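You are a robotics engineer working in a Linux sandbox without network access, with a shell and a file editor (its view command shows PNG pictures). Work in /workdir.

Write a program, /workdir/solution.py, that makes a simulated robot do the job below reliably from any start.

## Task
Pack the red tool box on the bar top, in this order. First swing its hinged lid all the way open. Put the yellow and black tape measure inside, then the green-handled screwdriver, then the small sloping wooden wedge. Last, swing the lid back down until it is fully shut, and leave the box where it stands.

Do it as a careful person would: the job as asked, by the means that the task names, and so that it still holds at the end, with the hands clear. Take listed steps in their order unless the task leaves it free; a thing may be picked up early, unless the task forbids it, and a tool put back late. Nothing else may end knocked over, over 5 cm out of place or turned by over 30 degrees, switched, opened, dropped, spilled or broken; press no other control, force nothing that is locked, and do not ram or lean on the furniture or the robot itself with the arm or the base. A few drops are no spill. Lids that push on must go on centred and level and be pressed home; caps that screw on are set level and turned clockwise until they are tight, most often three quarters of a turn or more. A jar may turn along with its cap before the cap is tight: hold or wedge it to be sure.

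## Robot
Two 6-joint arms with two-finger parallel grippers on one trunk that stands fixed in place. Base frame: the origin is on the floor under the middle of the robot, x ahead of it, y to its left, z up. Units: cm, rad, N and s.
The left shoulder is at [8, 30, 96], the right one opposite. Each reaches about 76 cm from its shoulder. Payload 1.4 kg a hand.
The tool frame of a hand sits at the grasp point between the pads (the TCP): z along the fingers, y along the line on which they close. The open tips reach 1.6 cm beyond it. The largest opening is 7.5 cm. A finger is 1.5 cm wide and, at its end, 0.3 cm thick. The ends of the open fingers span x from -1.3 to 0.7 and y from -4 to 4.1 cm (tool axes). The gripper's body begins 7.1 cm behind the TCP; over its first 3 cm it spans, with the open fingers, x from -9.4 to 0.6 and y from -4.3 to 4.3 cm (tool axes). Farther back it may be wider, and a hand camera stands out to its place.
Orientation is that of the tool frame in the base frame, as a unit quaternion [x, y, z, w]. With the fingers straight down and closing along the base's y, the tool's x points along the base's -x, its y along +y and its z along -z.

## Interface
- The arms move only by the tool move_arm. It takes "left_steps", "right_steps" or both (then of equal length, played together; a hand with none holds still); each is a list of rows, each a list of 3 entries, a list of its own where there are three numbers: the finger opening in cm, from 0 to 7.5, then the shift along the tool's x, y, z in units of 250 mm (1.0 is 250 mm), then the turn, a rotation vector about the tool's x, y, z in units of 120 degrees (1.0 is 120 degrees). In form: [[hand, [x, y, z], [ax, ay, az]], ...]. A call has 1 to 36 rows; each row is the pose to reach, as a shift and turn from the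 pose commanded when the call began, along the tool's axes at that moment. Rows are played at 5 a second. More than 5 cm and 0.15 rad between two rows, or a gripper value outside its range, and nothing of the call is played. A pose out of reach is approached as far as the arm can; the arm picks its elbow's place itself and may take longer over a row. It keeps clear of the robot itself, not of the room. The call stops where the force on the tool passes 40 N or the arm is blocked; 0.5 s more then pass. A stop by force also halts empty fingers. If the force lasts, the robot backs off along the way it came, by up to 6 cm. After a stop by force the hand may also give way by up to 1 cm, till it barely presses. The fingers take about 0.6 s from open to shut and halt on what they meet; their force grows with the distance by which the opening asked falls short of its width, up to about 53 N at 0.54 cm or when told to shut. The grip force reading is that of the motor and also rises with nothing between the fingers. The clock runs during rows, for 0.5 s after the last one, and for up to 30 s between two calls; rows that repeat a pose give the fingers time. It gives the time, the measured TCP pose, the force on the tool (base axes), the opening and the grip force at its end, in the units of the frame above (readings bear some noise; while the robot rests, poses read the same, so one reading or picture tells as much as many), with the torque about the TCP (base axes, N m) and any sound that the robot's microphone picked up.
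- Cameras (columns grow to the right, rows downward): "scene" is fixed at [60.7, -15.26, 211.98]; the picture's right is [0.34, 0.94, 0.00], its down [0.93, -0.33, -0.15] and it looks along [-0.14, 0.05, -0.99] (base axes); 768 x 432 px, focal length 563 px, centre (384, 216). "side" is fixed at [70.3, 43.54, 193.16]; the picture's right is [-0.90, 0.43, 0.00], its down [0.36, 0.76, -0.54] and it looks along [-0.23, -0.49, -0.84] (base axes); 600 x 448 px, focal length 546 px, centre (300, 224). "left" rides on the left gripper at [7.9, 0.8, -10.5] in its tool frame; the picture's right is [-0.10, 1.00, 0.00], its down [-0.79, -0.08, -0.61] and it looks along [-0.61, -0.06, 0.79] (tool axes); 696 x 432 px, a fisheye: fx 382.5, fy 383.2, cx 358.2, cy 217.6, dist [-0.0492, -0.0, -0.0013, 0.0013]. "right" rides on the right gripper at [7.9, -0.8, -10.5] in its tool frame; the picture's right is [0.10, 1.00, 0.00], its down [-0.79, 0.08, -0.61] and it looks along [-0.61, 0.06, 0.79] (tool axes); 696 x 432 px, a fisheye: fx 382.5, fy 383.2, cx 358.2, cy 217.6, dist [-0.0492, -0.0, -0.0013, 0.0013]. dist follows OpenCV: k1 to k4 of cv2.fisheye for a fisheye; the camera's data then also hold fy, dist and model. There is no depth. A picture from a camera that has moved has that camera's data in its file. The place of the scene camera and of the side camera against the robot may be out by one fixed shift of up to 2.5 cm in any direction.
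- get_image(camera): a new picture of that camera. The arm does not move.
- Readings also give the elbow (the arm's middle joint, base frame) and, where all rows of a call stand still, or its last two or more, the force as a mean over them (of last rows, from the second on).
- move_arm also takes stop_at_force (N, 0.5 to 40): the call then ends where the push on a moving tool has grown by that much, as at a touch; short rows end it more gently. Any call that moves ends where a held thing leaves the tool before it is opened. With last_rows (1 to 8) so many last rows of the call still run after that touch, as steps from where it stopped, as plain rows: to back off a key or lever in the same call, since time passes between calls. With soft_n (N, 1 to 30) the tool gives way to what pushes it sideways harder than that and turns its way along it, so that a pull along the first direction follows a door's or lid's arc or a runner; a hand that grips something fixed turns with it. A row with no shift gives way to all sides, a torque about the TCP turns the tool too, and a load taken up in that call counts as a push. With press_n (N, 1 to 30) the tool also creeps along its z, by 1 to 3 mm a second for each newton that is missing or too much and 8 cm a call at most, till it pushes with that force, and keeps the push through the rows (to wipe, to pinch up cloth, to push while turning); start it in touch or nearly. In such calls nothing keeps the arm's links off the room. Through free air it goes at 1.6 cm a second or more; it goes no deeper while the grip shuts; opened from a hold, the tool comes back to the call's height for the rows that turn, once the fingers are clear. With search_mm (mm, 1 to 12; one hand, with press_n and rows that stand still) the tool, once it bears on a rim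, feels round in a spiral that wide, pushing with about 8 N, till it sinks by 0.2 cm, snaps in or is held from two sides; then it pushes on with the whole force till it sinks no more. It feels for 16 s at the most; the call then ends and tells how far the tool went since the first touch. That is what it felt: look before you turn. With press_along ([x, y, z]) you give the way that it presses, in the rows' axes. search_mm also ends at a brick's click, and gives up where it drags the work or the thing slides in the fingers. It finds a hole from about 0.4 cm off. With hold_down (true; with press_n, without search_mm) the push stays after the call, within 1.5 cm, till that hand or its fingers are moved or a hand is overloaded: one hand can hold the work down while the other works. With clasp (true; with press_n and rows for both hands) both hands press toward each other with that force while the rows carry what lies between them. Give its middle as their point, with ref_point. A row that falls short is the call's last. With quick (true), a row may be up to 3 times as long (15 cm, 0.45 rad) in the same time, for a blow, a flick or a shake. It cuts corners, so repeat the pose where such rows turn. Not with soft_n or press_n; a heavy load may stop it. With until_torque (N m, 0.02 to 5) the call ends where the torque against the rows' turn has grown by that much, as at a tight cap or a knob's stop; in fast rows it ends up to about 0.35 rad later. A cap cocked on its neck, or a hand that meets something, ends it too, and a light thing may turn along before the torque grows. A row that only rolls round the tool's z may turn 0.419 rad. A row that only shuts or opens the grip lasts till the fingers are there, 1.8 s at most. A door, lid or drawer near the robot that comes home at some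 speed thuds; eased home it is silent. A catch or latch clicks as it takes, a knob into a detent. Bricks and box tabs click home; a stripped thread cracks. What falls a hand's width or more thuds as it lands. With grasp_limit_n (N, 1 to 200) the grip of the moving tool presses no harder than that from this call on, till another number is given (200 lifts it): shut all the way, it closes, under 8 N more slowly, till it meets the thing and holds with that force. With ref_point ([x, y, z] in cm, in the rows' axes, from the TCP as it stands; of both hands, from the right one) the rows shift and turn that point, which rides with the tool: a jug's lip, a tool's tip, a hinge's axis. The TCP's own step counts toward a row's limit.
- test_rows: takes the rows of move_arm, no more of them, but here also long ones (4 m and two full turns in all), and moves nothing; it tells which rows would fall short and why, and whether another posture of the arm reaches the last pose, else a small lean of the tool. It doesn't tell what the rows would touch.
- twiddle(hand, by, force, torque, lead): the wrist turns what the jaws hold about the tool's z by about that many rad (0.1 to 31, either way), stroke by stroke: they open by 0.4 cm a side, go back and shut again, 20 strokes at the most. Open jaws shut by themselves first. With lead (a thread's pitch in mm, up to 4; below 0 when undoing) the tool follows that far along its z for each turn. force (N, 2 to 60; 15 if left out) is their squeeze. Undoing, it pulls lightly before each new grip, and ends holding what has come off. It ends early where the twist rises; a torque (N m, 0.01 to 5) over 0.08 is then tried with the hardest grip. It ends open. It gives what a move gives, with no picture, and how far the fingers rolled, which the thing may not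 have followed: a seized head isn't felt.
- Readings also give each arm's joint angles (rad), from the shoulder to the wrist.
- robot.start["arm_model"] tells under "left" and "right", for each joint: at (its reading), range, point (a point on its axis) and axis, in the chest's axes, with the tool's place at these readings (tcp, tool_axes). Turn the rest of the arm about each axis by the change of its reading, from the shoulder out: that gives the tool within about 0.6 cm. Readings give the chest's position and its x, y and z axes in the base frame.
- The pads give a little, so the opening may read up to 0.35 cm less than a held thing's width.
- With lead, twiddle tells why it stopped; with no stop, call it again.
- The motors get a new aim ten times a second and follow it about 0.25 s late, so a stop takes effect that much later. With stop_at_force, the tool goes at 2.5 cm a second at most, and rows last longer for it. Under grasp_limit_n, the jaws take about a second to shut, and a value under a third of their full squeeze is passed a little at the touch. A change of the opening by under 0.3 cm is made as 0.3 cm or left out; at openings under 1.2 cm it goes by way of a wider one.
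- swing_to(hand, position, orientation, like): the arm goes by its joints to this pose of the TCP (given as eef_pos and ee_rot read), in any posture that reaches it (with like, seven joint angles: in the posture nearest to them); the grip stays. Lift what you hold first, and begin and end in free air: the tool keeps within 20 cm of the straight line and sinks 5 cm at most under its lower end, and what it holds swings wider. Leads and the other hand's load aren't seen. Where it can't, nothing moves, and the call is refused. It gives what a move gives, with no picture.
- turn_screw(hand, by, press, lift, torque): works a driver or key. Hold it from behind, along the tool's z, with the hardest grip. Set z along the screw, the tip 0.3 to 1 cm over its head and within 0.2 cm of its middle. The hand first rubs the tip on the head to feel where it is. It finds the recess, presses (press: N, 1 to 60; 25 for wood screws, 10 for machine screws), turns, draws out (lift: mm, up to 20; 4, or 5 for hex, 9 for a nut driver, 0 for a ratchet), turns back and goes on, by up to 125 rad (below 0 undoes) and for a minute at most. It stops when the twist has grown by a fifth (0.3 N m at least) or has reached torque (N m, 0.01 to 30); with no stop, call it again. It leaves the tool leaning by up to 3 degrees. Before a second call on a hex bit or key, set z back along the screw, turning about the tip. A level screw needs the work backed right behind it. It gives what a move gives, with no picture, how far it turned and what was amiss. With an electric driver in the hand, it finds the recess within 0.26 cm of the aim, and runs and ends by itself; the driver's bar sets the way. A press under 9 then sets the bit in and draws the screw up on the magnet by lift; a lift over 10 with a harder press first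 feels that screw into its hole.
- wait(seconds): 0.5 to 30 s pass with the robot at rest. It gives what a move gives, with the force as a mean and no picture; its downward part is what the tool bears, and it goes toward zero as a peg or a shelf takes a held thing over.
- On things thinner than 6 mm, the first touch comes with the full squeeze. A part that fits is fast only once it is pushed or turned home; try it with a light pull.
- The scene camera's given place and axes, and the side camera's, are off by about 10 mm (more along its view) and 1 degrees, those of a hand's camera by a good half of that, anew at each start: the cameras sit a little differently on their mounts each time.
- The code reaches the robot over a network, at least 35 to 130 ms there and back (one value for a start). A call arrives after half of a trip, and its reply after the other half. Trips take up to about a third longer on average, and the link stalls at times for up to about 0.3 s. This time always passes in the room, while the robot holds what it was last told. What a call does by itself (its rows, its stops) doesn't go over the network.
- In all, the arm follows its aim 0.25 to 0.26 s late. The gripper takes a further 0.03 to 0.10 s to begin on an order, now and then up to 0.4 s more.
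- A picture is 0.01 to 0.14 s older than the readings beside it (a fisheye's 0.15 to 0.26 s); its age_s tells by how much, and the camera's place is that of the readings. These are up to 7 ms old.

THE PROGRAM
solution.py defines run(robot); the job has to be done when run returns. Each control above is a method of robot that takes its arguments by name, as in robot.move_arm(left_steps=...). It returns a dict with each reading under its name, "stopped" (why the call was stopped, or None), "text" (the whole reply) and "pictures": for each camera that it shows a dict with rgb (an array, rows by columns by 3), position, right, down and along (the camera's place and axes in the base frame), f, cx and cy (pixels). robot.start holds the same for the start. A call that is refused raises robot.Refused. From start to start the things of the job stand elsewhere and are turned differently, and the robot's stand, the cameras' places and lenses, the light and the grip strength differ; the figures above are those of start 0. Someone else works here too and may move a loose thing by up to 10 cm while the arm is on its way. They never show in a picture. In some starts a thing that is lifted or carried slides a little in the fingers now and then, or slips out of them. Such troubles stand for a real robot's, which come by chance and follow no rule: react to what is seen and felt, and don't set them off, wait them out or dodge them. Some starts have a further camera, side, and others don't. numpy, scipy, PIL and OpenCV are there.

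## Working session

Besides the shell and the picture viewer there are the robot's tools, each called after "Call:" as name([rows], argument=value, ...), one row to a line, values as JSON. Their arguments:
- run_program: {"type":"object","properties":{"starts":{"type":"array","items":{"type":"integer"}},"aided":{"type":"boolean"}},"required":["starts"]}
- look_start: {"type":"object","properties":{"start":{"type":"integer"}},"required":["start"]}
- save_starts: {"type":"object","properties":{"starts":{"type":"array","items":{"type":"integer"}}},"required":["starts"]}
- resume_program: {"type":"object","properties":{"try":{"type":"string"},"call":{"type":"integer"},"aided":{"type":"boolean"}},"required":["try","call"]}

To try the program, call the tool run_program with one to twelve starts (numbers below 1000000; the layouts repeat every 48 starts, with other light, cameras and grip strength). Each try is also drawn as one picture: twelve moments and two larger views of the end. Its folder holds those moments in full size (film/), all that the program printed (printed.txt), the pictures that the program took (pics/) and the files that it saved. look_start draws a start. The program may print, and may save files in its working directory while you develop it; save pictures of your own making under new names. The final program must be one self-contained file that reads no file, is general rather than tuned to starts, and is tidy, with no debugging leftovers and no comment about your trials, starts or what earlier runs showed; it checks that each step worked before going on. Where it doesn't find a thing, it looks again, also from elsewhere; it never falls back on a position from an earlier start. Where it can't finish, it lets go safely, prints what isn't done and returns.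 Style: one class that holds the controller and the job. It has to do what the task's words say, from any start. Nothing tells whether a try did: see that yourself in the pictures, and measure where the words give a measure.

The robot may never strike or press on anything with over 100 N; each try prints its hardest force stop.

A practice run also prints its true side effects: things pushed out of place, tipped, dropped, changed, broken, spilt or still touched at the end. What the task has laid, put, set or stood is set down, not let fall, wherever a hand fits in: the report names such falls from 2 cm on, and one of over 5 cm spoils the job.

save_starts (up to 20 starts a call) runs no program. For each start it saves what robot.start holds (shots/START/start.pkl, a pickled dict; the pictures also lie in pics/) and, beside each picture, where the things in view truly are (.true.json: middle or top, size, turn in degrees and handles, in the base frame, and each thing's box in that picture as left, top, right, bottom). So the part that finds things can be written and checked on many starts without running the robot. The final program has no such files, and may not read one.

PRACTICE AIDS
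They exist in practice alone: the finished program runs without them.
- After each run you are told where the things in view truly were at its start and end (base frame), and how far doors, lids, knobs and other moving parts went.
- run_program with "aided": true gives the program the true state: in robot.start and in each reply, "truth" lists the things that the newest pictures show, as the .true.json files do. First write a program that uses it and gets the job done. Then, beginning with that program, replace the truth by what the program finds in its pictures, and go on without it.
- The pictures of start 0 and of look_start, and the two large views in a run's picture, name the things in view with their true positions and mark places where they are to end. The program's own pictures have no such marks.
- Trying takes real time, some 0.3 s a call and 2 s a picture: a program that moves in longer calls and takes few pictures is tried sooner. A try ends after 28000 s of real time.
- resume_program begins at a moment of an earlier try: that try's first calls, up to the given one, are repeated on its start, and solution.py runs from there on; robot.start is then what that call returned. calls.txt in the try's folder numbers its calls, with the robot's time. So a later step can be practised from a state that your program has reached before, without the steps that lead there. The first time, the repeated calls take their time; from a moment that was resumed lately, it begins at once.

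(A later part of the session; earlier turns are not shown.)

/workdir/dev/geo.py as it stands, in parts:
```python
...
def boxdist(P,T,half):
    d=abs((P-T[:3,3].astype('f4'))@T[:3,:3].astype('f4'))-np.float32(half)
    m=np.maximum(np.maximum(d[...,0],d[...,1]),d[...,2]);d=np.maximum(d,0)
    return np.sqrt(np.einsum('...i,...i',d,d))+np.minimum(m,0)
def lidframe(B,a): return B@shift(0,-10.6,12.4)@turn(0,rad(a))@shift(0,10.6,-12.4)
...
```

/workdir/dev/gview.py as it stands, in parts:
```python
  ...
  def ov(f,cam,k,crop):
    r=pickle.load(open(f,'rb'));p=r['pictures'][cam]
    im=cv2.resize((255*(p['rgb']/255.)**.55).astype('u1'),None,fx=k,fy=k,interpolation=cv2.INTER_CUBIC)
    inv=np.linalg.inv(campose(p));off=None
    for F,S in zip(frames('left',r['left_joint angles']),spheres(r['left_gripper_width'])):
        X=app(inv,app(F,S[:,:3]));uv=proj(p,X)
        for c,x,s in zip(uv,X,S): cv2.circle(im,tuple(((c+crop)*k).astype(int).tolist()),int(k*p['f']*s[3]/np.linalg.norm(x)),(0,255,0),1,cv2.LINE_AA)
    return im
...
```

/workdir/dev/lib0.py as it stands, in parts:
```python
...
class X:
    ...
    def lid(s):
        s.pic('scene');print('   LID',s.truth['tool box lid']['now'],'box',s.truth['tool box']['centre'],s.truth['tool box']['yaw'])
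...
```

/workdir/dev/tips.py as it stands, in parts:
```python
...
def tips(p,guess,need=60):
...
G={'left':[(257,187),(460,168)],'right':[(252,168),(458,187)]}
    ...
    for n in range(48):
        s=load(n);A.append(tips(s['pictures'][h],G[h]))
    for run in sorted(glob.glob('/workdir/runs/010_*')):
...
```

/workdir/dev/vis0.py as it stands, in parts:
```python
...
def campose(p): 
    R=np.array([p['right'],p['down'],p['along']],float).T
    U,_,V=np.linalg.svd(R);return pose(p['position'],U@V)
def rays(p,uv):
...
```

```bash
mkdir -p /workdir/src; cd /workdir/src; cat > a_head.py <<'E'
"""Packs the tool box: opens the lid, puts in tape measure, screwdriver and wedge, shuts the lid.

Lengths are in cm.  Poses are 4 x 4 matrices in the base frame; most helpers also take stacks of them.
The box frame has its origin under the middle of the box, x along the hinge and y toward the lid's lip.
"""
from types import SimpleNamespace as Record

import cv2
import numpy as np
from numpy import radians
from numpy.linalg import inv, norm
from scipy.optimize import least_squares
from scipy.spatial import ConvexHull
from scipy.spatial.transform import Rotation

# ---------------------------------------------------------------- geometry


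def turn(axis, angle):
    """Rotation about the x (0), y (1) or z (2) axis."""
    angle = np.asarray(angle, float)
    pose = np.tile(np.eye(4), angle.shape + (1, 1))
    i, j = (axis + 1) % 3, (axis + 2) % 3
    pose[..., i, i] = pose[..., j, j] = np.cos(angle)
    pose[..., j, i] = np.sin(angle)
    pose[..., i, j] = -np.sin(angle)
    return pose


def shift(*offset):
    """Translation, given as one vector or as x, y and z."""
    offset = np.asarray(offset[0]) if len(offset) == 1 else np.stack(np.broadcast_arrays(*offset), -1)
    pose = np.tile(np.eye(4), offset.shape[:-1] + (1, 1))
    pose[..., :3, 3] = offset
    return pose


def twist(vector):
    """Pose from a shift and a rotation vector."""
    vector = np.asarray(vector, float)
    pose = shift(vector[..., :3])
    pose[..., :3, :3] = Rotation.from_rotvec(vector[..., 3:6]).as_matrix()
    return pose


def untwist(pose):
    return np.concatenate([pose[..., :3, 3], Rotation.from_matrix(pose[..., :3, :3]).as_rotvec()], -1)


def aim(heading, tilt, roll=0):
    """Tool orientation: fingers tilted from straight down toward a heading, then rolled (degrees)."""
    return turn(2, radians(heading)) @ turn(1, np.pi - radians(tilt)) @ turn(2, radians(roll))


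def carry(pose, points):
    """Points given in a pose's frame, in the frame outside it."""
    origin = pose[..., None, :3, 3] if pose.ndim > 2 else pose[:3, 3]
    return np.asarray(points, float) @ np.swapaxes(pose[..., :3, :3], -1, -2) + origin


def between(first, last, count):
    """Poses evenly along the straight way from one pose to another, without the first."""
    return first @ twist(np.linspace(0, 1, count + 1)[1:, None] * untwist(inv(first) @ last))


def unit(vector):
    return vector / (norm(vector, axis=-1, keepdims=True) + 1e-12)


def grid(*axes):
    """All combinations of the values on the axes, one to a row."""
    return np.stack([axis.ravel() for axis in np.meshgrid(*axes, indexing="ij")], -1).astype(float)


def bound(pose, balls):
    """The block (pose, half sizes) around balls given as rows of x, y, z, radius."""
    low, high = (balls[:, :3] - balls[:, 3:]).min(0), (balls[:, :3] + balls[:, 3:]).max(0)
    return pose @ shift((low + high) / 2), (high - low) / 2


def distance(points, pose, half):
    """Signed distance from points to a block."""
    over = abs(carry(inv(pose), points)) - half
    deepest = np.maximum(np.maximum(over[..., 0], over[..., 1]), over[..., 2])
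    over = np.maximum(over, 0)
    return np.sqrt(np.einsum("...i,...i", over, over)) + np.minimum(deepest, 0)


# ---------------------------------------------------------------- the arms

LOWEST = np.array([-2.583, -1.536, 0.035, -1.536, 0.035, -2.059])
HIGHEST = np.array([3.019, 2.059, 3.054, 1.536, 3.107, 2.059])
FREE_LOW = LOWEST + [0.05, 0.05, 0.47, 0.05, 0.2, 0.05]      # short of a stretched elbow or a folded wrist
FREE_HIGH = HIGHEST - [0.05, 0.05, 0.1, 0.05, 0.2, 0.05]
FRICTION = np.array([4, 10, 5, 6, 6, 5]) * 1e-3              # rad by which each joint trails its command
STIFFNESS = np.array([80, 80, 80, 10, 10, 10]) * 100         # N cm per rad
WIDE = 7.5                                                   # the largest opening
TIP = 1.6                                                    # from the TCP to the fingertips


def chain(side, q):
    """Frames of upper arm, forearm, wrist and tool; side is 1 for the right arm and -1 for the left."""
    upper = shift(6, -30 * side, 96) @ turn(2, side * q[..., 0]) @ shift(2, 0, 0) @ turn(1, q[..., 1])
    fore = upper @ shift(0, 0, 26.4) @ turn(1, q[..., 2] - np.pi / 2)
    wrist = fore @ shift(24.5, 0, 6) @ turn(1, q[..., 3])
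    flange = wrist @ shift(7.4, 0, 0) @ turn(2, side * (np.pi / 2 - q[..., 4])) @ turn(0, side * q[..., 5])
    return upper, fore, wrist, flange @ (shift(16.63, 0, -4.4) @ turn(1, np.pi / 2))


def unchain(side, tool):
    """Joint angles that give a tool pose; nan where it is out of reach."""
    centre = tool[..., :3, 3] - 16.63 * tool[..., :3, 2] - 4.4 * tool[..., :3, 0] - [6, -30 * side, 96]
    yaw = np.arctan2(centre[..., 1], centre[..., 0])
    flange = turn(2, -yaw) @ tool @ turn(1, -np.pi / 2)
    swing = np.arcsin(np.clip(flange[..., 1, 0], -1, 1))
    pitch = np.arctan2(-flange[..., 2, 0], flange[..., 0, 0])
    rest = turn(2, -swing) @ turn(1, -pitch) @ flange
    out = np.hypot(centre[..., 0], centre[..., 1]) - 2 - 7.4 * np.cos(pitch)
    up = centre[..., 2] + 7.4 * np.sin(pitch)
    upper, fore = 26.4, np.hypot(24.5, 6)
    cosine = (out ** 2 + up ** 2 - upper ** 2 - fore ** 2) / (2 * upper * fore)
    bend = np.arccos(np.where(abs(cosine) < 1, cosine, np.nan))
    shoulder = np.arctan2(out, up) - np.arctan2(fore * np.sin(bend), upper + fore * np.cos(bend))
    elbow = bend + np.arctan2(6, 24.5)
    return np.stack([side * yaw, shoulder, elbow, pitch - shoulder - elbow + np.pi / 2,
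                     np.pi / 2 - side * swing, side * np.arctan2(rest[..., 2, 1], rest[..., 1, 1])], -1)


def arm_balls(opening):
    """The arm's bulk as (link, balls); the last two entries are the fingers and their ends."""
    def pair(*balls):
        return [[x, way * (opening / 2 + y), z, radius] for x, y, z, radius in balls for way in (1, -1)]

    parts = [(0, [[0, 0, z, 4] for z in (12, 19, 26.4)]),
             (1, [[x, 0, 6, 3.4] for x in (4, 9, 14, 19, 24.5)]),
             (2, [[3, 0, 3, 3.2], [7.4, 0, 6.3, 4]]),
             (3, [[-4.4, 0, z, 3.2] for z in (-11, -15, -19)]),
             (3, [[8.8, 0, -11.7, 2]] + [[x, 0, -12, 1] for x in (0.5, 3, 5.5)]),
             (3, [[x, y, -8.3, 1.5] for x in (-0.7, -4.4, -8.1) for y in (-3.3, 0, 3.3)]),
             (3, pair((-0.5, 0.6, -4, 1.1), (-0.6, 0.9, -6, 1.2), (-3.2, 0.7, -4.3, 1.2), (-5.8, 0.9, -5.8, 1.1),
                      (-8.4, 0.9, -6.6, 1))),
             (3, pair((0.35, 0.15, 1.25, 0.35), (-0.4, 0.15, 1.25, 0.35), (-0.2, 0.2, -0.3, 0.8), (-0.7, 0.4, -2, 1.1)))]
    return [(link, np.array(balls, float)) for link, balls in parts]


# ---------------------------------------------------------------- pictures


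def camera_pose(picture):
    axes = np.array([picture["right"], picture["down"], picture["along"]], float).T
    return twist(np.r_[picture["position"], Rotation.from_matrix(axes).as_rotvec()])


def fisheye(picture, angle):
    """Distance from the picture's middle, in focal lengths, of a ray at this angle from the axis."""
    return angle * (1 + sum(k * angle ** (2 * i + 2) for i, k in enumerate(picture["dist"])))


def rays(picture, pixels):
    """Directions, in the camera's frame, in which pixels look."""
    flat = (np.asarray(pixels) + 0.5 - [picture["cx"], picture["cy"]]) / [picture["f"], picture.get("fy", picture["f"])]
    radius = norm(flat, axis=-1, keepdims=True)
    angle = np.arctan(radius)
    if picture.get("model") == "fisheye":
        table = np.linspace(0, 1.6, 400)
        angle = np.interp(radius, fisheye(picture, table), table)
    return np.concatenate([unit(flat) * np.sin(angle), np.cos(angle)], -1)


def project(picture, points):
    """Pixels at which points in the camera's frame appear."""
    angle = np.minimum(np.arctan2(norm(points[..., :2], axis=-1, keepdims=True), points[..., 2:]), 1.5)
    radius = fisheye(picture, angle) if picture.get("model") == "fisheye" else np.tan(angle)
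    return (unit(points[..., :2]) * radius * [picture["f"], picture.get("fy", picture["f"])]
            + [picture["cx"] - 0.5, picture["cy"] - 0.5])


def solid(points):
    """The convex body around points: its corners, faces, and edges with the two faces that meet there."""
    hull = ConvexHull(points, qhull_options="QJ Pp")
    edges = np.array([(face, other, *np.delete(hull.simplices[face], k))
                      for face, others in enumerate(hull.neighbors) for k, other in enumerate(others) if face < other])
    return Record(corners=hull.points, faces=hull.equations, sides=edges[:, :2], edges=hull.points[edges[:, 2:]])


def rim(body, pose):
    """The edges of a body's silhouette, in its own frame, when it has this pose in a camera's frame."""
    facing = body.faces @ inv(pose)[:, 3] > 0
    return body.edges[facing[body.sides[:, 0]] != facing[body.sides[:, 1]]]


def paint(picture, body, pose):
    """The mask that a body with this pose in the camera's frame covers."""
    mask = np.zeros(picture["rgb"].shape[:2], "u1")
    middle = project(picture, carry(pose, body.corners.mean(0)))
    for first, last in carry(pose, rim(body, pose)):
        fan = np.vstack([project(picture, np.linspace(first, last, 2 + int(norm(last - first) / 2))), middle])
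        cv2.fillPoly(mask, [(np.clip(fan, -4000, 4000) * 16).astype("i4")], 1, shift=4)
    return mask > 0


def swell(mask, pixels):
    return cv2.dilate(mask.astype("u1"), cv2.getStructuringElement(cv2.MORPH_ELLIPSE, (2 * pixels + 1,) * 2)) > 0


def rounded(length, width, radius, height):
    """Points round a rectangle of these half sizes with round corners."""
    arc = np.linspace(0, np.pi / 2, 5)
    corner = np.c_[length - radius * (1 - np.cos(arc)), width - radius * (1 - np.sin(arc)), np.full(5, height)]
    return np.vstack([corner * signs for signs in grid((1, -1), (1, -1), (1,))])


E
cat > b_model.py <<'E'
# ---------------------------------------------------------------- the box and the things

TOP = 89.5                       # height of the bar top
HINGE = np.array([0, -10.6, 12.4])
FULLY_OPEN = 105
LID = solid(np.vstack([rounded(20, 10.2, 1.5, 12.35)] + [
    rounded(20 - inset, 10.2 - inset, max(1.5 - 0.6 * inset, 0.2), 16.63 + 1.2 * np.sin(arc))
    for arc in np.linspace(0, np.pi / 2, 5) for inset in [0.23 + 1.9 * (1 - np.cos(arc))]]))
BODY = solid(np.vstack([rounded(20.05, 10.3, 1.8, 12.3), rounded(19.35, 9.75, 1.8, 0.5), rounded(18.95, 9.35, 1.4, 0)]))
WALLS = [((0, 10.2, 6.2), (20.1, 0.7, 6.2)), ((0, -10, 6.2), (20.1, 0.5, 6.2)),
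         ((19.6, 0, 6.2), (0.5, 10.4, 6.2)), ((-19.6, 0, 6.2), (0.5, 10.4, 6.2))]
LID_BLOCKS = [((0, 0.2, 15.1), (20.1, 10.7, 2.8)), ((0, 0, 19.5), (7.5, 1.5, 1.8))]


def swung(angle):
    """The lid's pose in the box frame when it is open by so many degrees."""
    return shift(HINGE) @ turn(0, radians(angle)) @ shift(-HINGE)


E
cat > c_motion.py <<'E'
class Packer:
    """Controls both arms and does the job."""

    def __init__(self, robot):
        self.robot = robot
        self.random = np.random.default_rng(0)
        self.left, self.right = self.arms = [self.new_arm("left", -1), self.new_arm("right", 1)]
        self.note(robot.start)
        for arm in self.arms:
            arm.lens = robot.start["pictures"][arm.name]
            arm.mount = arm.stated_mount = inv(self.tool(arm)) @ camera_pose(arm.lens)
        self.box = None
        self.lid = 0.0
        self.things = []

    @staticmethod
    def new_arm(name, side):
        return Record(name=name, side=side, offsets=np.zeros(6), base=np.zeros(3), opening=WIDE, held=None,
                      views=[], tips=[])

    # ------------------------------------------------------------ where the arms are

    def note(self, reply):
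        for arm in self.arms:
            arm.q = np.delete(reply[arm.name + "_joint angles"], 2)
            arm.width = reply[arm.name + "_gripper_width"]

    def links(self, arm, q):
        return [shift(arm.base) @ frame for frame in chain(arm.side, q + arm.offsets)]

    def tool(self, arm, q=None):
        return self.links(arm, arm.q if q is None else q)[3]

    def joints(self, arm, pose):
        return unchain(arm.side, shift(-arm.base) @ pose) - arm.offsets

    @staticmethod
    def slack(arm, q):
        """How far joint angles are from the ends of their ranges; negative if there are none or beyond."""
        room = np.minimum(q + np.minimum(arm.offsets, 0) - FREE_LOW, FREE_HIGH - q - np.maximum(arm.offsets, 0))
        return np.nan_to_num(room.min(-1), nan=-1)

    def blocks(self, arm):
        """What an arm has to keep clear of, as (name, pose, half sizes)."""
        other = self.right if arm is self.left else self.left
        frames = self.links(other, other.q)
        blocks = [("trunk", shift(-2, 0, 130), (5, 5, 45))]
        for link, balls in arm_balls(other.opening):
            blocks.append(("arm", *bound(frames[link], balls + [0, 0, 0, 1.5])))
        if self.box is not None:
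            blocks += [("box", self.box @ shift(middle), half) for middle, half in WALLS]
            blocks += [("lid", self.box @ swung(self.lid) @ shift(middle), half) for middle, half in LID_BLOCKS]
        return blocks + [(thing.name, *bound(thing.pose, thing.balls)) for thing in self.things
                         if thing.pose is not None and thing is not arm.held]

    def room(self, arm, q, opening=None, load=None, touch=(), ignore=()):
        """Clearances at a stack of joint angles: of everything, and of fingertips and load from the top alone.

        load holds balls in the tool frame; the fingers may meet the blocks named in touch."""
        frames = self.links(arm, q)
        parts = arm_balls(arm.opening if opening is None else opening)
        if load is None and arm.held:
            load = np.c_[carry(arm.held.in_hand, arm.held.balls[:, :3]), arm.held.balls[:, 3]]
        if load is not None:
            parts.append((3, load))
        starts = np.cumsum([0] + [len(balls) for _, balls in parts])
        hand, fingers, ends = starts[3], starts[6], starts[7]
        points = np.concatenate([carry(frames[link], balls[:, :3]) for link, balls in parts], 1)
        radii = np.concatenate([balls[:, 3] for _, balls in parts])
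        heights = points[..., 2] - radii - TOP
        own = distance(points[:, hand:], frames[0] @ shift(0, 0, 8), (4, 4.5, 20)) - radii[hand:]
        clear = np.minimum(heights[:, :ends].min(1), own.min(1))
        middles, spans = points.mean(0), radii + norm(points - points.mean(0), axis=-1).max(0)
        for name, pose, half in self.blocks(arm):
            near = (distance(middles, pose, half) - spans < 6) & (name not in ignore)
            near[fingers:] &= name not in touch
            if near.any():
                clear = np.minimum(clear, (distance(points[:, near], pose, half) - radii[near]).min(1))
        return np.minimum(clear, 6), heights[:, ends:].min(1)

    # ------------------------------------------------------------ moving

    def restart(self, arm):
        """Makes the pose where the arm is its commanded one, so that rows count from a known pose."""
        pose = chain(arm.side, np.clip(arm.q, LOWEST + 0.02, HIGHEST - 0.02))[3]
        try:
            self.note(self.robot.swing_to(hand=arm.name, position=pose[:3, 3].tolist(),
                                          orientation=Rotation.from_matrix(pose[:3, :3]).as_quat().tolist(),
                                          like=np.insert(arm.q, 2, 0).tolist()))
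        except self.robot.Refused:
            pass
        arm.sent, arm.goal, arm.command = pose, arm.q, unchain(arm.side, pose)
        arm.bias, arm.way = np.zeros(6), np.zeros(6)

    def play(self, arm, path, pace=4.0, loads=0.0, rest=1):
        """Moves through a list of joint angles, by at most pace cm a row; tells whether nothing stopped it.

        The commands lead the angles by the joints' friction, by the sag learned so far and by that under loads."""
        path = np.atleast_2d(path)
        leads = []
        for before, after in zip(np.vstack([arm.goal, path[:-1]]), path):
            arm.way = np.where(abs(after - before) > 1e-3, np.sign(after - before), arm.way)
            leads.append(FRICTION * arm.way)
        commands = np.vstack([arm.command, np.clip(path + leads + arm.bias + loads, LOWEST + 0.01, HIGHEST - 0.01)])
        commands[:, 2] = np.maximum(commands[:, 2], 0.35)
        fine = np.vstack([commands[0]] + [np.linspace(a, b, 2 + int(abs(b - a).max() / 0.03))[1:]
                                          for a, b in zip(commands, commands[1:])])
        poses = chain(arm.side, fine)[3]
        steps = untwist(inv(poses[:-1]) @ poses[1:])
        efforts = np.r_[0, np.cumsum(np.max([norm(steps[:, :3], axis=1) / pace + 1e-9,
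                                             norm(steps[:, 3:], axis=1) / min(0.135, 0.05 * pace),
                                             abs(np.diff(fine, axis=0)).max(1) / 0.15], 0))]
        count = int(np.ceil(efforts[-1]))
        speeds = np.minimum(1, 0.4 * np.minimum(np.arange(count + 2) + 1, count + 2 - np.arange(count + 2)))
        marks = np.cumsum(speeds if count > 1 else [1.0])
        rows = np.stack([np.interp(marks / marks[-1] * efforts[-1], efforts, joint) for joint in fine.T], -1)
        poses = chain(arm.side, np.vstack([rows] + [rows[-1]] * rest))[3]
        for chunk in np.array_split(poses, int(np.ceil(len(poses) / 36))):
            steps = untwist(inv(arm.sent) @ chunk)
            reply = self.robot.move_arm(**{arm.name + "_steps": [
                [float(arm.opening), (step[:3] / 25).tolist(), (step[3:] / radians(120)).tolist()] for step in steps]})
            self.note(reply)
            arm.sent = chunk[-1]
            if reply["stopped"] or any("out of reach" in key for key in reply):
                self.restart(arm)
                return False
        arm.goal, arm.command = path[-1], commands[-1]
        return True

    def settle(self, arm, within=0.2, tries=5, loads=0.0):
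        """Corrects the command until the TCP is within so many cm (along each tool axis) of its goal."""
        for _ in range(tries):
            miss = untwist(inv(self.tool(arm)) @ self.tool(arm, arm.goal))
            if (abs(miss[:3]) < within).all() and norm(miss[3:]) < 0.03:
                return True
            error = arm.goal - arm.q
            error[abs(error) < [0.0012, 0.002, 0.002, 0.003, 0.003, 0.005]] = 0
            arm.bias = np.clip(arm.bias + np.where(error * arm.way < 0, 0.4, 0.9) * error, -12 / STIFFNESS ** 0.6 * 2.4,
                               12 / STIFFNESS ** 0.6 * 2.4)
            arm.way = np.where(error == 0, arm.way, np.sign(error))
            if not self.play(arm, arm.goal, loads=loads, rest=0):
                break
        return False

    def grip(self, arm, opening, gently=False):
        for step in np.linspace(min(arm.width, WIDE), opening, 3)[1:] if gently else [opening]:
            arm.opening = step
            self.play(arm, arm.goal, rest=3)

    def line(self, arm, first, last):
        """Joint angles along the straight way between two poses, or None if the arm can't follow it."""
        step = untwist(inv(first) @ last)
        q = self.joints(arm, between(first, last, 1 + int(norm(step[:3]) + 12 * norm(step[3:]))))
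        return q if self.slack(arm, q).min() > -0.04 else None

    def slide(self, arm, pose, pace=1.5, loads=0.0):
        path = self.line(arm, self.tool(arm, arm.goal), pose)
        return path is not None and self.play(arm, path, pace, loads)

    def route(self, arm, goal, margin=3.5):
        """A smooth way to the goal's joint angles that keeps clear of everything, or None.

        What is held stays low and over the bar top."""
        def curve(knots, count):
            t = np.linspace(0, 1, count)[:, None]
            return ([1, 4, 6, 4, 1] * t ** np.arange(5) * (1 - t) ** np.arange(4, -1, -1)) @ knots

        def rate(paths):
            flat = paths.reshape(-1, 6)
            clear = np.minimum(*self.room(arm, flat)).reshape(paths.shape[:2])
            places = self.tool(arm, flat)[:, :3, 3].reshape(len(paths), -1, 3)
            strides = norm(np.diff(places, axis=1), axis=-1) + 10 * norm(np.diff(paths, axis=1), axis=-1)
            strain = np.maximum(margin - clear, 0) ** 2 + 100 * np.maximum(-self.slack(arm, paths), 0)
            if arm.held:
                strain += np.maximum(self.edge() + 5 - places[..., 0], 0) + 0.03 * (places[..., 2] - TOP)
            return (strides * (1 + strain[:, 1:] + strain[:, :-1])).sum(1), clear.min(1)

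        straight = np.linspace(arm.goal, goal, 5)
        needed = min(2.0, 0.7 * rate(straight[None, [0, 4]])[1][0])
        if not arm.held and rate(curve(straight, 40)[None])[1][0] > min(margin, needed / 0.71 + 2 * (needed == 2)):
            return curve(straight, 40)
        for boldness in (0.25, 0.5, 0.8):
            best, mean, spread = straight, straight, boldness * np.array([0, 1, 1, 1, 0])[:, None] * np.ones(6)
            for _ in range(14):
                knots = np.concatenate([[best], mean + spread * self.random.normal(size=(60, 5, 6))])
                elite = knots[np.argsort(rate(curve(knots, 20))[0])[:8]]
                best, mean, spread = elite[0], elite.mean(0), 0.5 * spread + 0.5 * elite.std(0)
            path = curve(best, 80)
            if rate(path[None])[1][0] > needed and self.slack(arm, path[8:-8]).min() > -0.045:
                return path
        return None

    def travel(self, arm, goal, margin=3.5):
        path = self.route(arm, goal, margin)
        return path is not None and self.play(arm, path, 2.5 if arm.held else 4.0, rest=2)

    def park(self, arm):
        """Draws the arm back to its side, from where its camera overlooks that part of the top."""
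        arm.bias = np.zeros(6)
        return self.travel(arm, self.joints(arm, shift(29, -35 * arm.side, 111) @ aim(0, 27)))

    def edge(self):
        """The top reaches at least as near to the robot as the box that stands on it."""
        return carry(self.box, BODY.corners)[:, 0].min()

    def viewpoints(self, arm, points, reach, margin=3.5, steep=20):
        """Joint angles from which the hand's camera sees points from about that far, with their merits."""
        count = 4000
        middle = points.mean(0)
        bearing = np.degrees(np.arctan2(middle[1] + 30 * arm.side, middle[0] - 6))
        heading, dip, roll = self.random.uniform([bearing - 60, steep, -80], [bearing + 60, 85, 80], (count, 3)).T
        cameras = (shift(middle) @ aim(heading, 90 - dip, roll + 90) @ turn(0, -0.25)
                   @ shift(self.random.uniform(0.8, 1.25, (count, 1)) * reach * [0, np.sin(0.25), -np.cos(0.25)]))
        q = self.joints(arm, cameras @ inv(arm.mount))
        possible = self.slack(arm, q) > 0.05
        if possible.any():
            possible[possible] = np.minimum(*self.room(arm, q[possible])) > margin
        q, cameras = q[possible], cameras[possible]
        height, width = arm.lens["rgb"].shape[:2]
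        pixels = np.clip(project(arm.lens, carry(inv(cameras), points)), 0, [width - 1, height - 1]).astype(int)
        seen = ~swell(self.blind(arm), 12)[pixels[..., 1], pixels[..., 0]]
        return q, cameras, seen

    def blind(self, arm):
        """The pixels of a hand's camera that show nothing of the room: fingers, gripper and borders."""
        mask = np.ones(arm.lens["rgb"].shape[:2], bool)
        mask[3:-70, 3:-3] = False
        mask |= rays(arm.lens, np.indices(mask.shape)[::-1].transpose(1, 2, 0))[..., 2] < np.cos(1.0)
        for way in (1, -1):
            for part in FINGER:
                mask |= paint(arm.lens, part, inv(arm.mount) @ np.diag([1.0, way, 1, 1]) @ shift(0, arm.width / 2, 0))
        return mask

E
cat > ../dev/fing.py <<'E'
import sys;sys.path.insert(0,'/workdir/src')
exec(open('/workdir/src/a_head.py').read())
import pickle,glob
from PIL import Image
import tips as TP
FINGER=[solid(np.array([[.7,0,1.6],[.7,.3,1.6],[-.8,0,1.6],[-.8,.3,1.6],[.7,0,-7.1],[.7,1.3,-7.1],[-3,0,-3],[-2,.9,-2.5],[-4,0,-7.1],[-2,2.2,-7.1]])),
        solid(np.array([[.7,0,-4],[-3,0,-3],[-2,1,-3],[.7,0,-7.1],[.7,1.3,-7.1],[-9.4,0,-6.5],[-9.4,1.5,-6.5],[-2,2.6,-6.5]]))]
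if len(sys.argv)>1: exec(open('/workdir/src/b_model.py').read())
ims=[]
for h,s in (('left',-1),('right',1)):
  fs=sorted(glob.glob('/workdir/runs/010_start10/p*_%s.pkl'%h))
  r=pickle.load(open(fs[1],'rb'));p=r['pictures'][h]
  M=inv(chain(s,np.delete(r[h+'_joint angles'],2))[3])@camera_pose(p)
  uv=TP.tips(p,TP.G[h]);P=np.array([[.7,-3.75,1.58],[.7,3.75,1.58]])
  x=least_squares(lambda x:np.r_[(project(p,carry(inv(M@twist(x)),P))-uv).ravel(),x/[.4,.4,.6,.01,.01,.01]],np.zeros(6)).x;print(x);M=M@twist(x)
  for f in fs[1:4] if h=='left' else fs[1:2]:
    r=pickle.load(open(f,'rb'));p=r['pictures'][h];im=(255*(p['rgb']/255)**.6).astype('u1')
    m=np.zeros(im.shape[:2],bool)
    for way in (1,-1):
        for part in FINGER: m|=paint(p,part,inv(M)@np.diag([1.,way,1,1])@shift(0,r[h+'_gripper_width']/2,0))
    im[swell(m,1)&~m]=(0,255,0);ims.append(im)
Image.fromarray(np.vstack([np.hstack(ims[:2]),np.hstack(ims[2:])])).save('c.jpg',quality=90)
E
cd ../dev; python3 fing.py
```

```text
[ 0.04  0.15  0.5  -0.   -0.    0.01]
[-0.11 -0.44  0.41  0.   -0.   -0.  ]
```

View /workdir/dev/c.jpg

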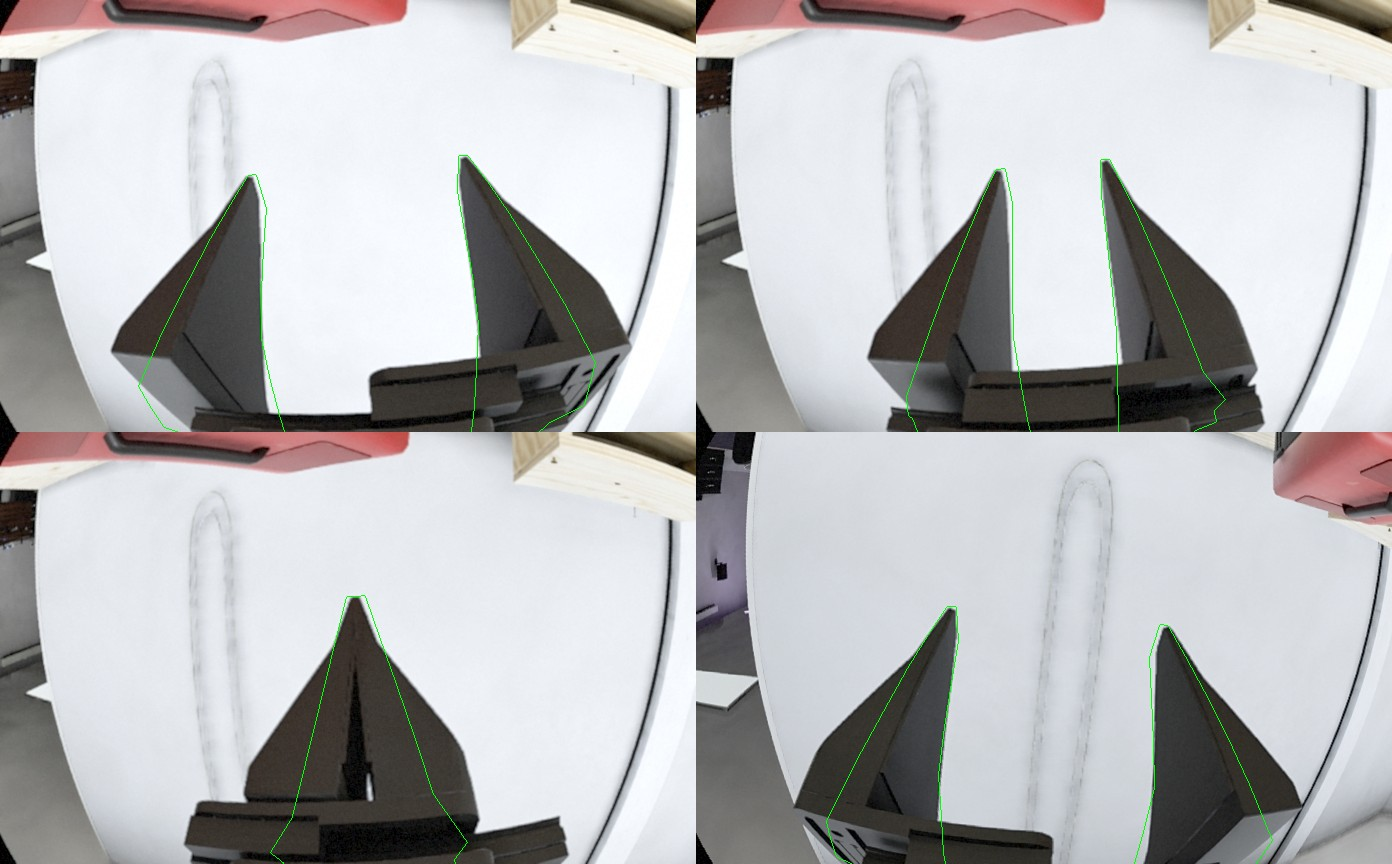

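```bash
cd /workdir/src; python3 - <<'E'
s=open('a_head.py').read()
s=s.replace('''def rounded(length''','''def rounded(length''')
open('a_head.py','w').write(s)
s=open('b_model.py').read()
s=s.replace('''def swung(angle)''','''FINGER = [solid([(0.7, 0, 1.6), (0.7, 0.25, 1.6), (-0.3, 0, 1.6), (0.7, 0.75, -1), (-2, 0, -2), (0.7, 0, -3)]),
          solid([(0.7, 0, -1), (0.7, 0.75, -1), (-2, 0, -2), (0.7, 2.5, -5.2), (0.7, 2.5, -7), (0.7, 0, -7),
                 (-9.4, 0, -6.5), (-9.4, 2, -6.5)])]


def swung(angle)''').replace("(7.5, 1.5, 1.8))]\n\n\nFINGER","(7.5, 1.5, 1.8))]\nFINGER")
open('b_model.py','w').write(s)
s=open('c_motion.py').read()
s=s.replace('''np.clip(arm.bias + np.where(error * arm.way < 0, 0.4, 0.9) * error, -12 / STIFFNESS ** 0.6 * 2.4,
                               12 / STIFFNESS ** 0.6 * 2.4)''','''np.clip(arm.bias + np.where(error * arm.way < 0, 0.4, 0.9) * error, -MOST_BIAS, MOST_BIAS)''')
open('c_motion.py','w').write(s)
s=open('a_head.py').read()
s=s.replace("WIDE = 7.5 ","MOST_BIAS = np.array([0.03, 0.05, 0.05, 0.14, 0.14, 0.06])   # rad that a command may add against sag\nWIDE = 7.5 ")
open('a_head.py','w').write(s)
E
cat > x_collect.py <<'E'

import pickle,time
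np.set_printoptions(precision=2,suppress=True,linewidth=170)
def run(robot):
    P=Packer(robot);tr={t['name']:t for t in robot.start['truth']};log=[]
    def pic(arm,tag):
        r=robot.get_image(camera=arm if isinstance(arm,str) else arm.name)
        for t in r.get('truth',[]):tr[t['name']]=t
        log.append(dict(tag=tag,cam=list(r['pictures'])[0],p=list(r['pictures'].values())[0],q={a.name:a.q for a in P.arms},width={a.name:a.width for a in P.arms},truth=dict(tr)))
    for arm in P.arms:
        P.restart(arm)
        T=P.tool(arm);T[2,3]=max(T[2,3],99);P.slide(arm,T,3)
    for arm in P.arms:
        t=time.process_time();ok=P.park(arm);print('park',ok,time.process_time()-t);pic(arm,'park')
    for c in ('scene','side'):
        if c in robot.start['pictures']: pic(c,'fixed')
    P.box=shift(*tr['tool box']['centre'][:2],TOP)@turn(2,radians(30))
    pts=carry(P.box,np.vstack([grid((-20,-7,7,20),(-10,10),(0,)),grid((-20,-7,7,20),(-10,10),(17,))]))
    for arm in P.arms:
        q,cams,seen=P.viewpoints(arm,pts,45,5,15);done=[]
        print(arm.name,len(q),seen.mean(1).max())
        for k in range(6):
            sc=seen.mean(1)+(0.35*np.minimum(np.min([norm((q-d)*[2,1,1,1,1,.6],axis=1) for d in done],0),1.5) if done else 0)
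            i=sc.argmax();done.append(q[i]);t=time.process_time();ok=P.travel(arm,q[i],5);print('  view',ok,q[i],seen[i].mean(),'%.1f'%(time.process_time()-t));pic(arm,'box')
        P.park(arm)
    for nm,arm,off in (('tape measure',P.left,0),('pine wedge',P.left,0),('cross head screwdriver',P.right,-5.5)):
        if nm not in tr: continue
        a=radians(tr[nm]['yaw']);c=np.array(tr[nm]['centre'])+off*np.array([np.cos(a),np.sin(a),0])
        q,cams,seen=P.viewpoints(arm,c+grid((-5,5),(-5,5),(0,)),25,5,35)
        if len(q):
            i=(seen.mean(1)-.01*norm(cams[:,:3,3]-c,axis=1)).argmax();P.travel(arm,q[i]);pic(arm,'inspect '+nm)
        head=np.degrees(np.arctan2(c[1]+30*arm.side,c[0]-6))
        for back,t0 in ((8,0),(5.5,40)):
          for t in range(t0,50,3):
            q=P.joints(arm,shift(c)@aim(head,t,P.random.uniform(-25,25))@shift(0,0,-back))
            if P.slack(arm,q)>.05 and np.minimum(*P.room(arm,q[None]))[0]>1.5 and P.tool(arm,q)[2,3]>TOP+(7.5 if off==0 else 4):
                P.things=[Record(name='x',pose=shift(c),balls=np.array([[0,0,-1,4.]]))] if off==0 else []
                P.travel(arm,q);s=P.settle(arm,.12,8);print('settle',s,untwist(inv(P.tool(arm))@P.tool(arm,arm.goal))[:3],arm.bias*1000);pic(arm,'close '+nm);break
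        P.park(arm);P.things=[]
    pickle.dump(log,open('log.pkl','wb'))
E
cat a_head.py b_model.py c_motion.py x_collect.py > ../solution.py; cd ../dev; python3 fing.py 1
```

```text
[ 0.04  0.15  0.5  -0.   -0.    0.01]
[-0.11 -0.44  0.41  0.   -0.   -0.  ]
```

Call:
run_program(starts=[50], aided=true)

```text
start 50: the program ran to its end; ended at 89 s after 54 calls; force stops 0; side effects: none; picture: runs/014_start50/film.png
truly, at the start (base frame, cm): tool box lid middle [52.9, -3.0, 106.2], turned to -0.0 degrees (shut 0.0, open 105.0); tape measure middle [56.5, 26.1, 91.7], turned -69.0 degrees; tool box middle [53.0, -3.1, 95.6], turned -150.0 degrees; cross head screwdriver middle [42.3, -38.0, 90.8], turned -161.0 degrees; pine wedge middle [38.4, 13.2, 92.0], turned 30.0 degrees; tape hook middle [54.8, 20.8, 91.7], slid to -0.0 (shut 0.0, open 60.0); cooler door lock middle [30.1, -22.0, 85.1], turned to 0.0 degrees (shut 90.0, open 0.0); tape measure lock middle [59.3, 22.2, 91.7], slid to 0.0 (shut 0.0, open 1.3); dishwasher start button middle [30.0, 68.0, 81.9], slid to -0.0 (shut 0.0, open 0.2)
truly, at the end (base frame, cm): tool box lid middle [52.9, -3.0, 106.2], turned to -0.0 degrees (shut 0.0, open 105.0); tape measure middle [56.5, 26.1, 91.7], turned -69.0 degrees; tool box middle [53.0, -3.1, 95.6], turned -150.0 degrees; cross head screwdriver middle [42.3, -38.0, 90.8], turned -161.0 degrees; pine wedge middle [38.4, 13.2, 92.0], turned 30.0 degrees; cooler door lock middle [30.1, -22.0, 85.1], turned to 0.0 degrees (shut 90.0, open 0.0); tape hook middle [54.8, 20.8, 91.7], slid to -0.0 (shut 0.0, open 60.0); tape measure lock middle [59.3, 22.2, 91.7], slid to 0.0 (shut 0.0, open 1.3)
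truly, parts that move: tool box lid turns from 0 (shut) to 105 (open) degrees: -0 at the start, -0 to -0 on the way, -0 at the end; tape hook slides from 0 (shut) to 600 (open) mm: -0 at the start, -0 to -0 on the way, -0 at the end; cooler door lock turns from 90 (shut) to 0 (open) degrees: 0 at the start, 0 to 0 on the way, 0 at the end; tape measure lock slides from 0 (shut) to 13 (open) mm: 0 at the start, 0 to 0 on the way, 0 at the end; dishwasher start button slides from 0 (shut) to 2 (open) mm: -0 at the start, -0 to -0 on the way, -0 at the end; cooler fourth wine rack slides from 0 (shut) to 300 (open) mm: 0 at the start, 0 to 0 on the way, 0 at the end; half driven screw slides from 0 (shut) to 16 (open) mm: 9.6 at the start, 9.6 to 9.6 on the way, 9.6 at the end
park True 0.010479784000000048
park True 0.008431767000000034
left 396 0.9375
  view True [-0.   -0.08  1.45  1.25  0.91 -0.74] 0.9375 0.0
  view True [ 1.23 -0.3   1.47  1.42  2.18  0.52] 0.9375 0.0
  view True [ 0.43 -0.95  2.22  0.81  1.51 -0.99] 0.875 0.0
  view True [ 1.12 -0.76  2.31  0.59  2.28 -0.97] 0.8125 0.0
  view True [ 0.64  0.04  1.07  1.39  1.67 -0.55] 0.8125 0.0
  view True [ 0.57 -0.64  1.73  1.1   1.37  1.54] 0.8125 0.0
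right 195 1.0
  view True [ 0.06 -0.66  1.62  1.3   1.31 -1.42] 1.0 0.0
  view True [ 0.54 -0.95  2.16  0.89  1.46  1.36] 0.9375 0.0
  view True [-0.47 -0.88  2.05  1.12  0.78 -1.87] 1.0 0.0
  view True [ 0.51 -1.17  2.31  0.89  1.7  -1.  ] 0.9375 0.0
  view True [ 1.19 -0.99  2.1   1.16  2.35 -0.71] 0.875 0.0
  view True [-0.06 -0.5   2.12  0.75  0.82  0.39] 0.875 0.0
settle True [-0.05  0.08  0.1 ] [  0.    17.76 -34.06  17.64  -2.43   0.  ]
settle True [ 0.02  0.09 -0.02] [0. 0. 0. 0. 0. 0.]
settle True [-0.04 -0.04 -0.04] [0. 0. 0. 0. 0. 0.]
settle True [0.12 0.02 0.05] [0. 0. 0. 0. 0. 0.]
```

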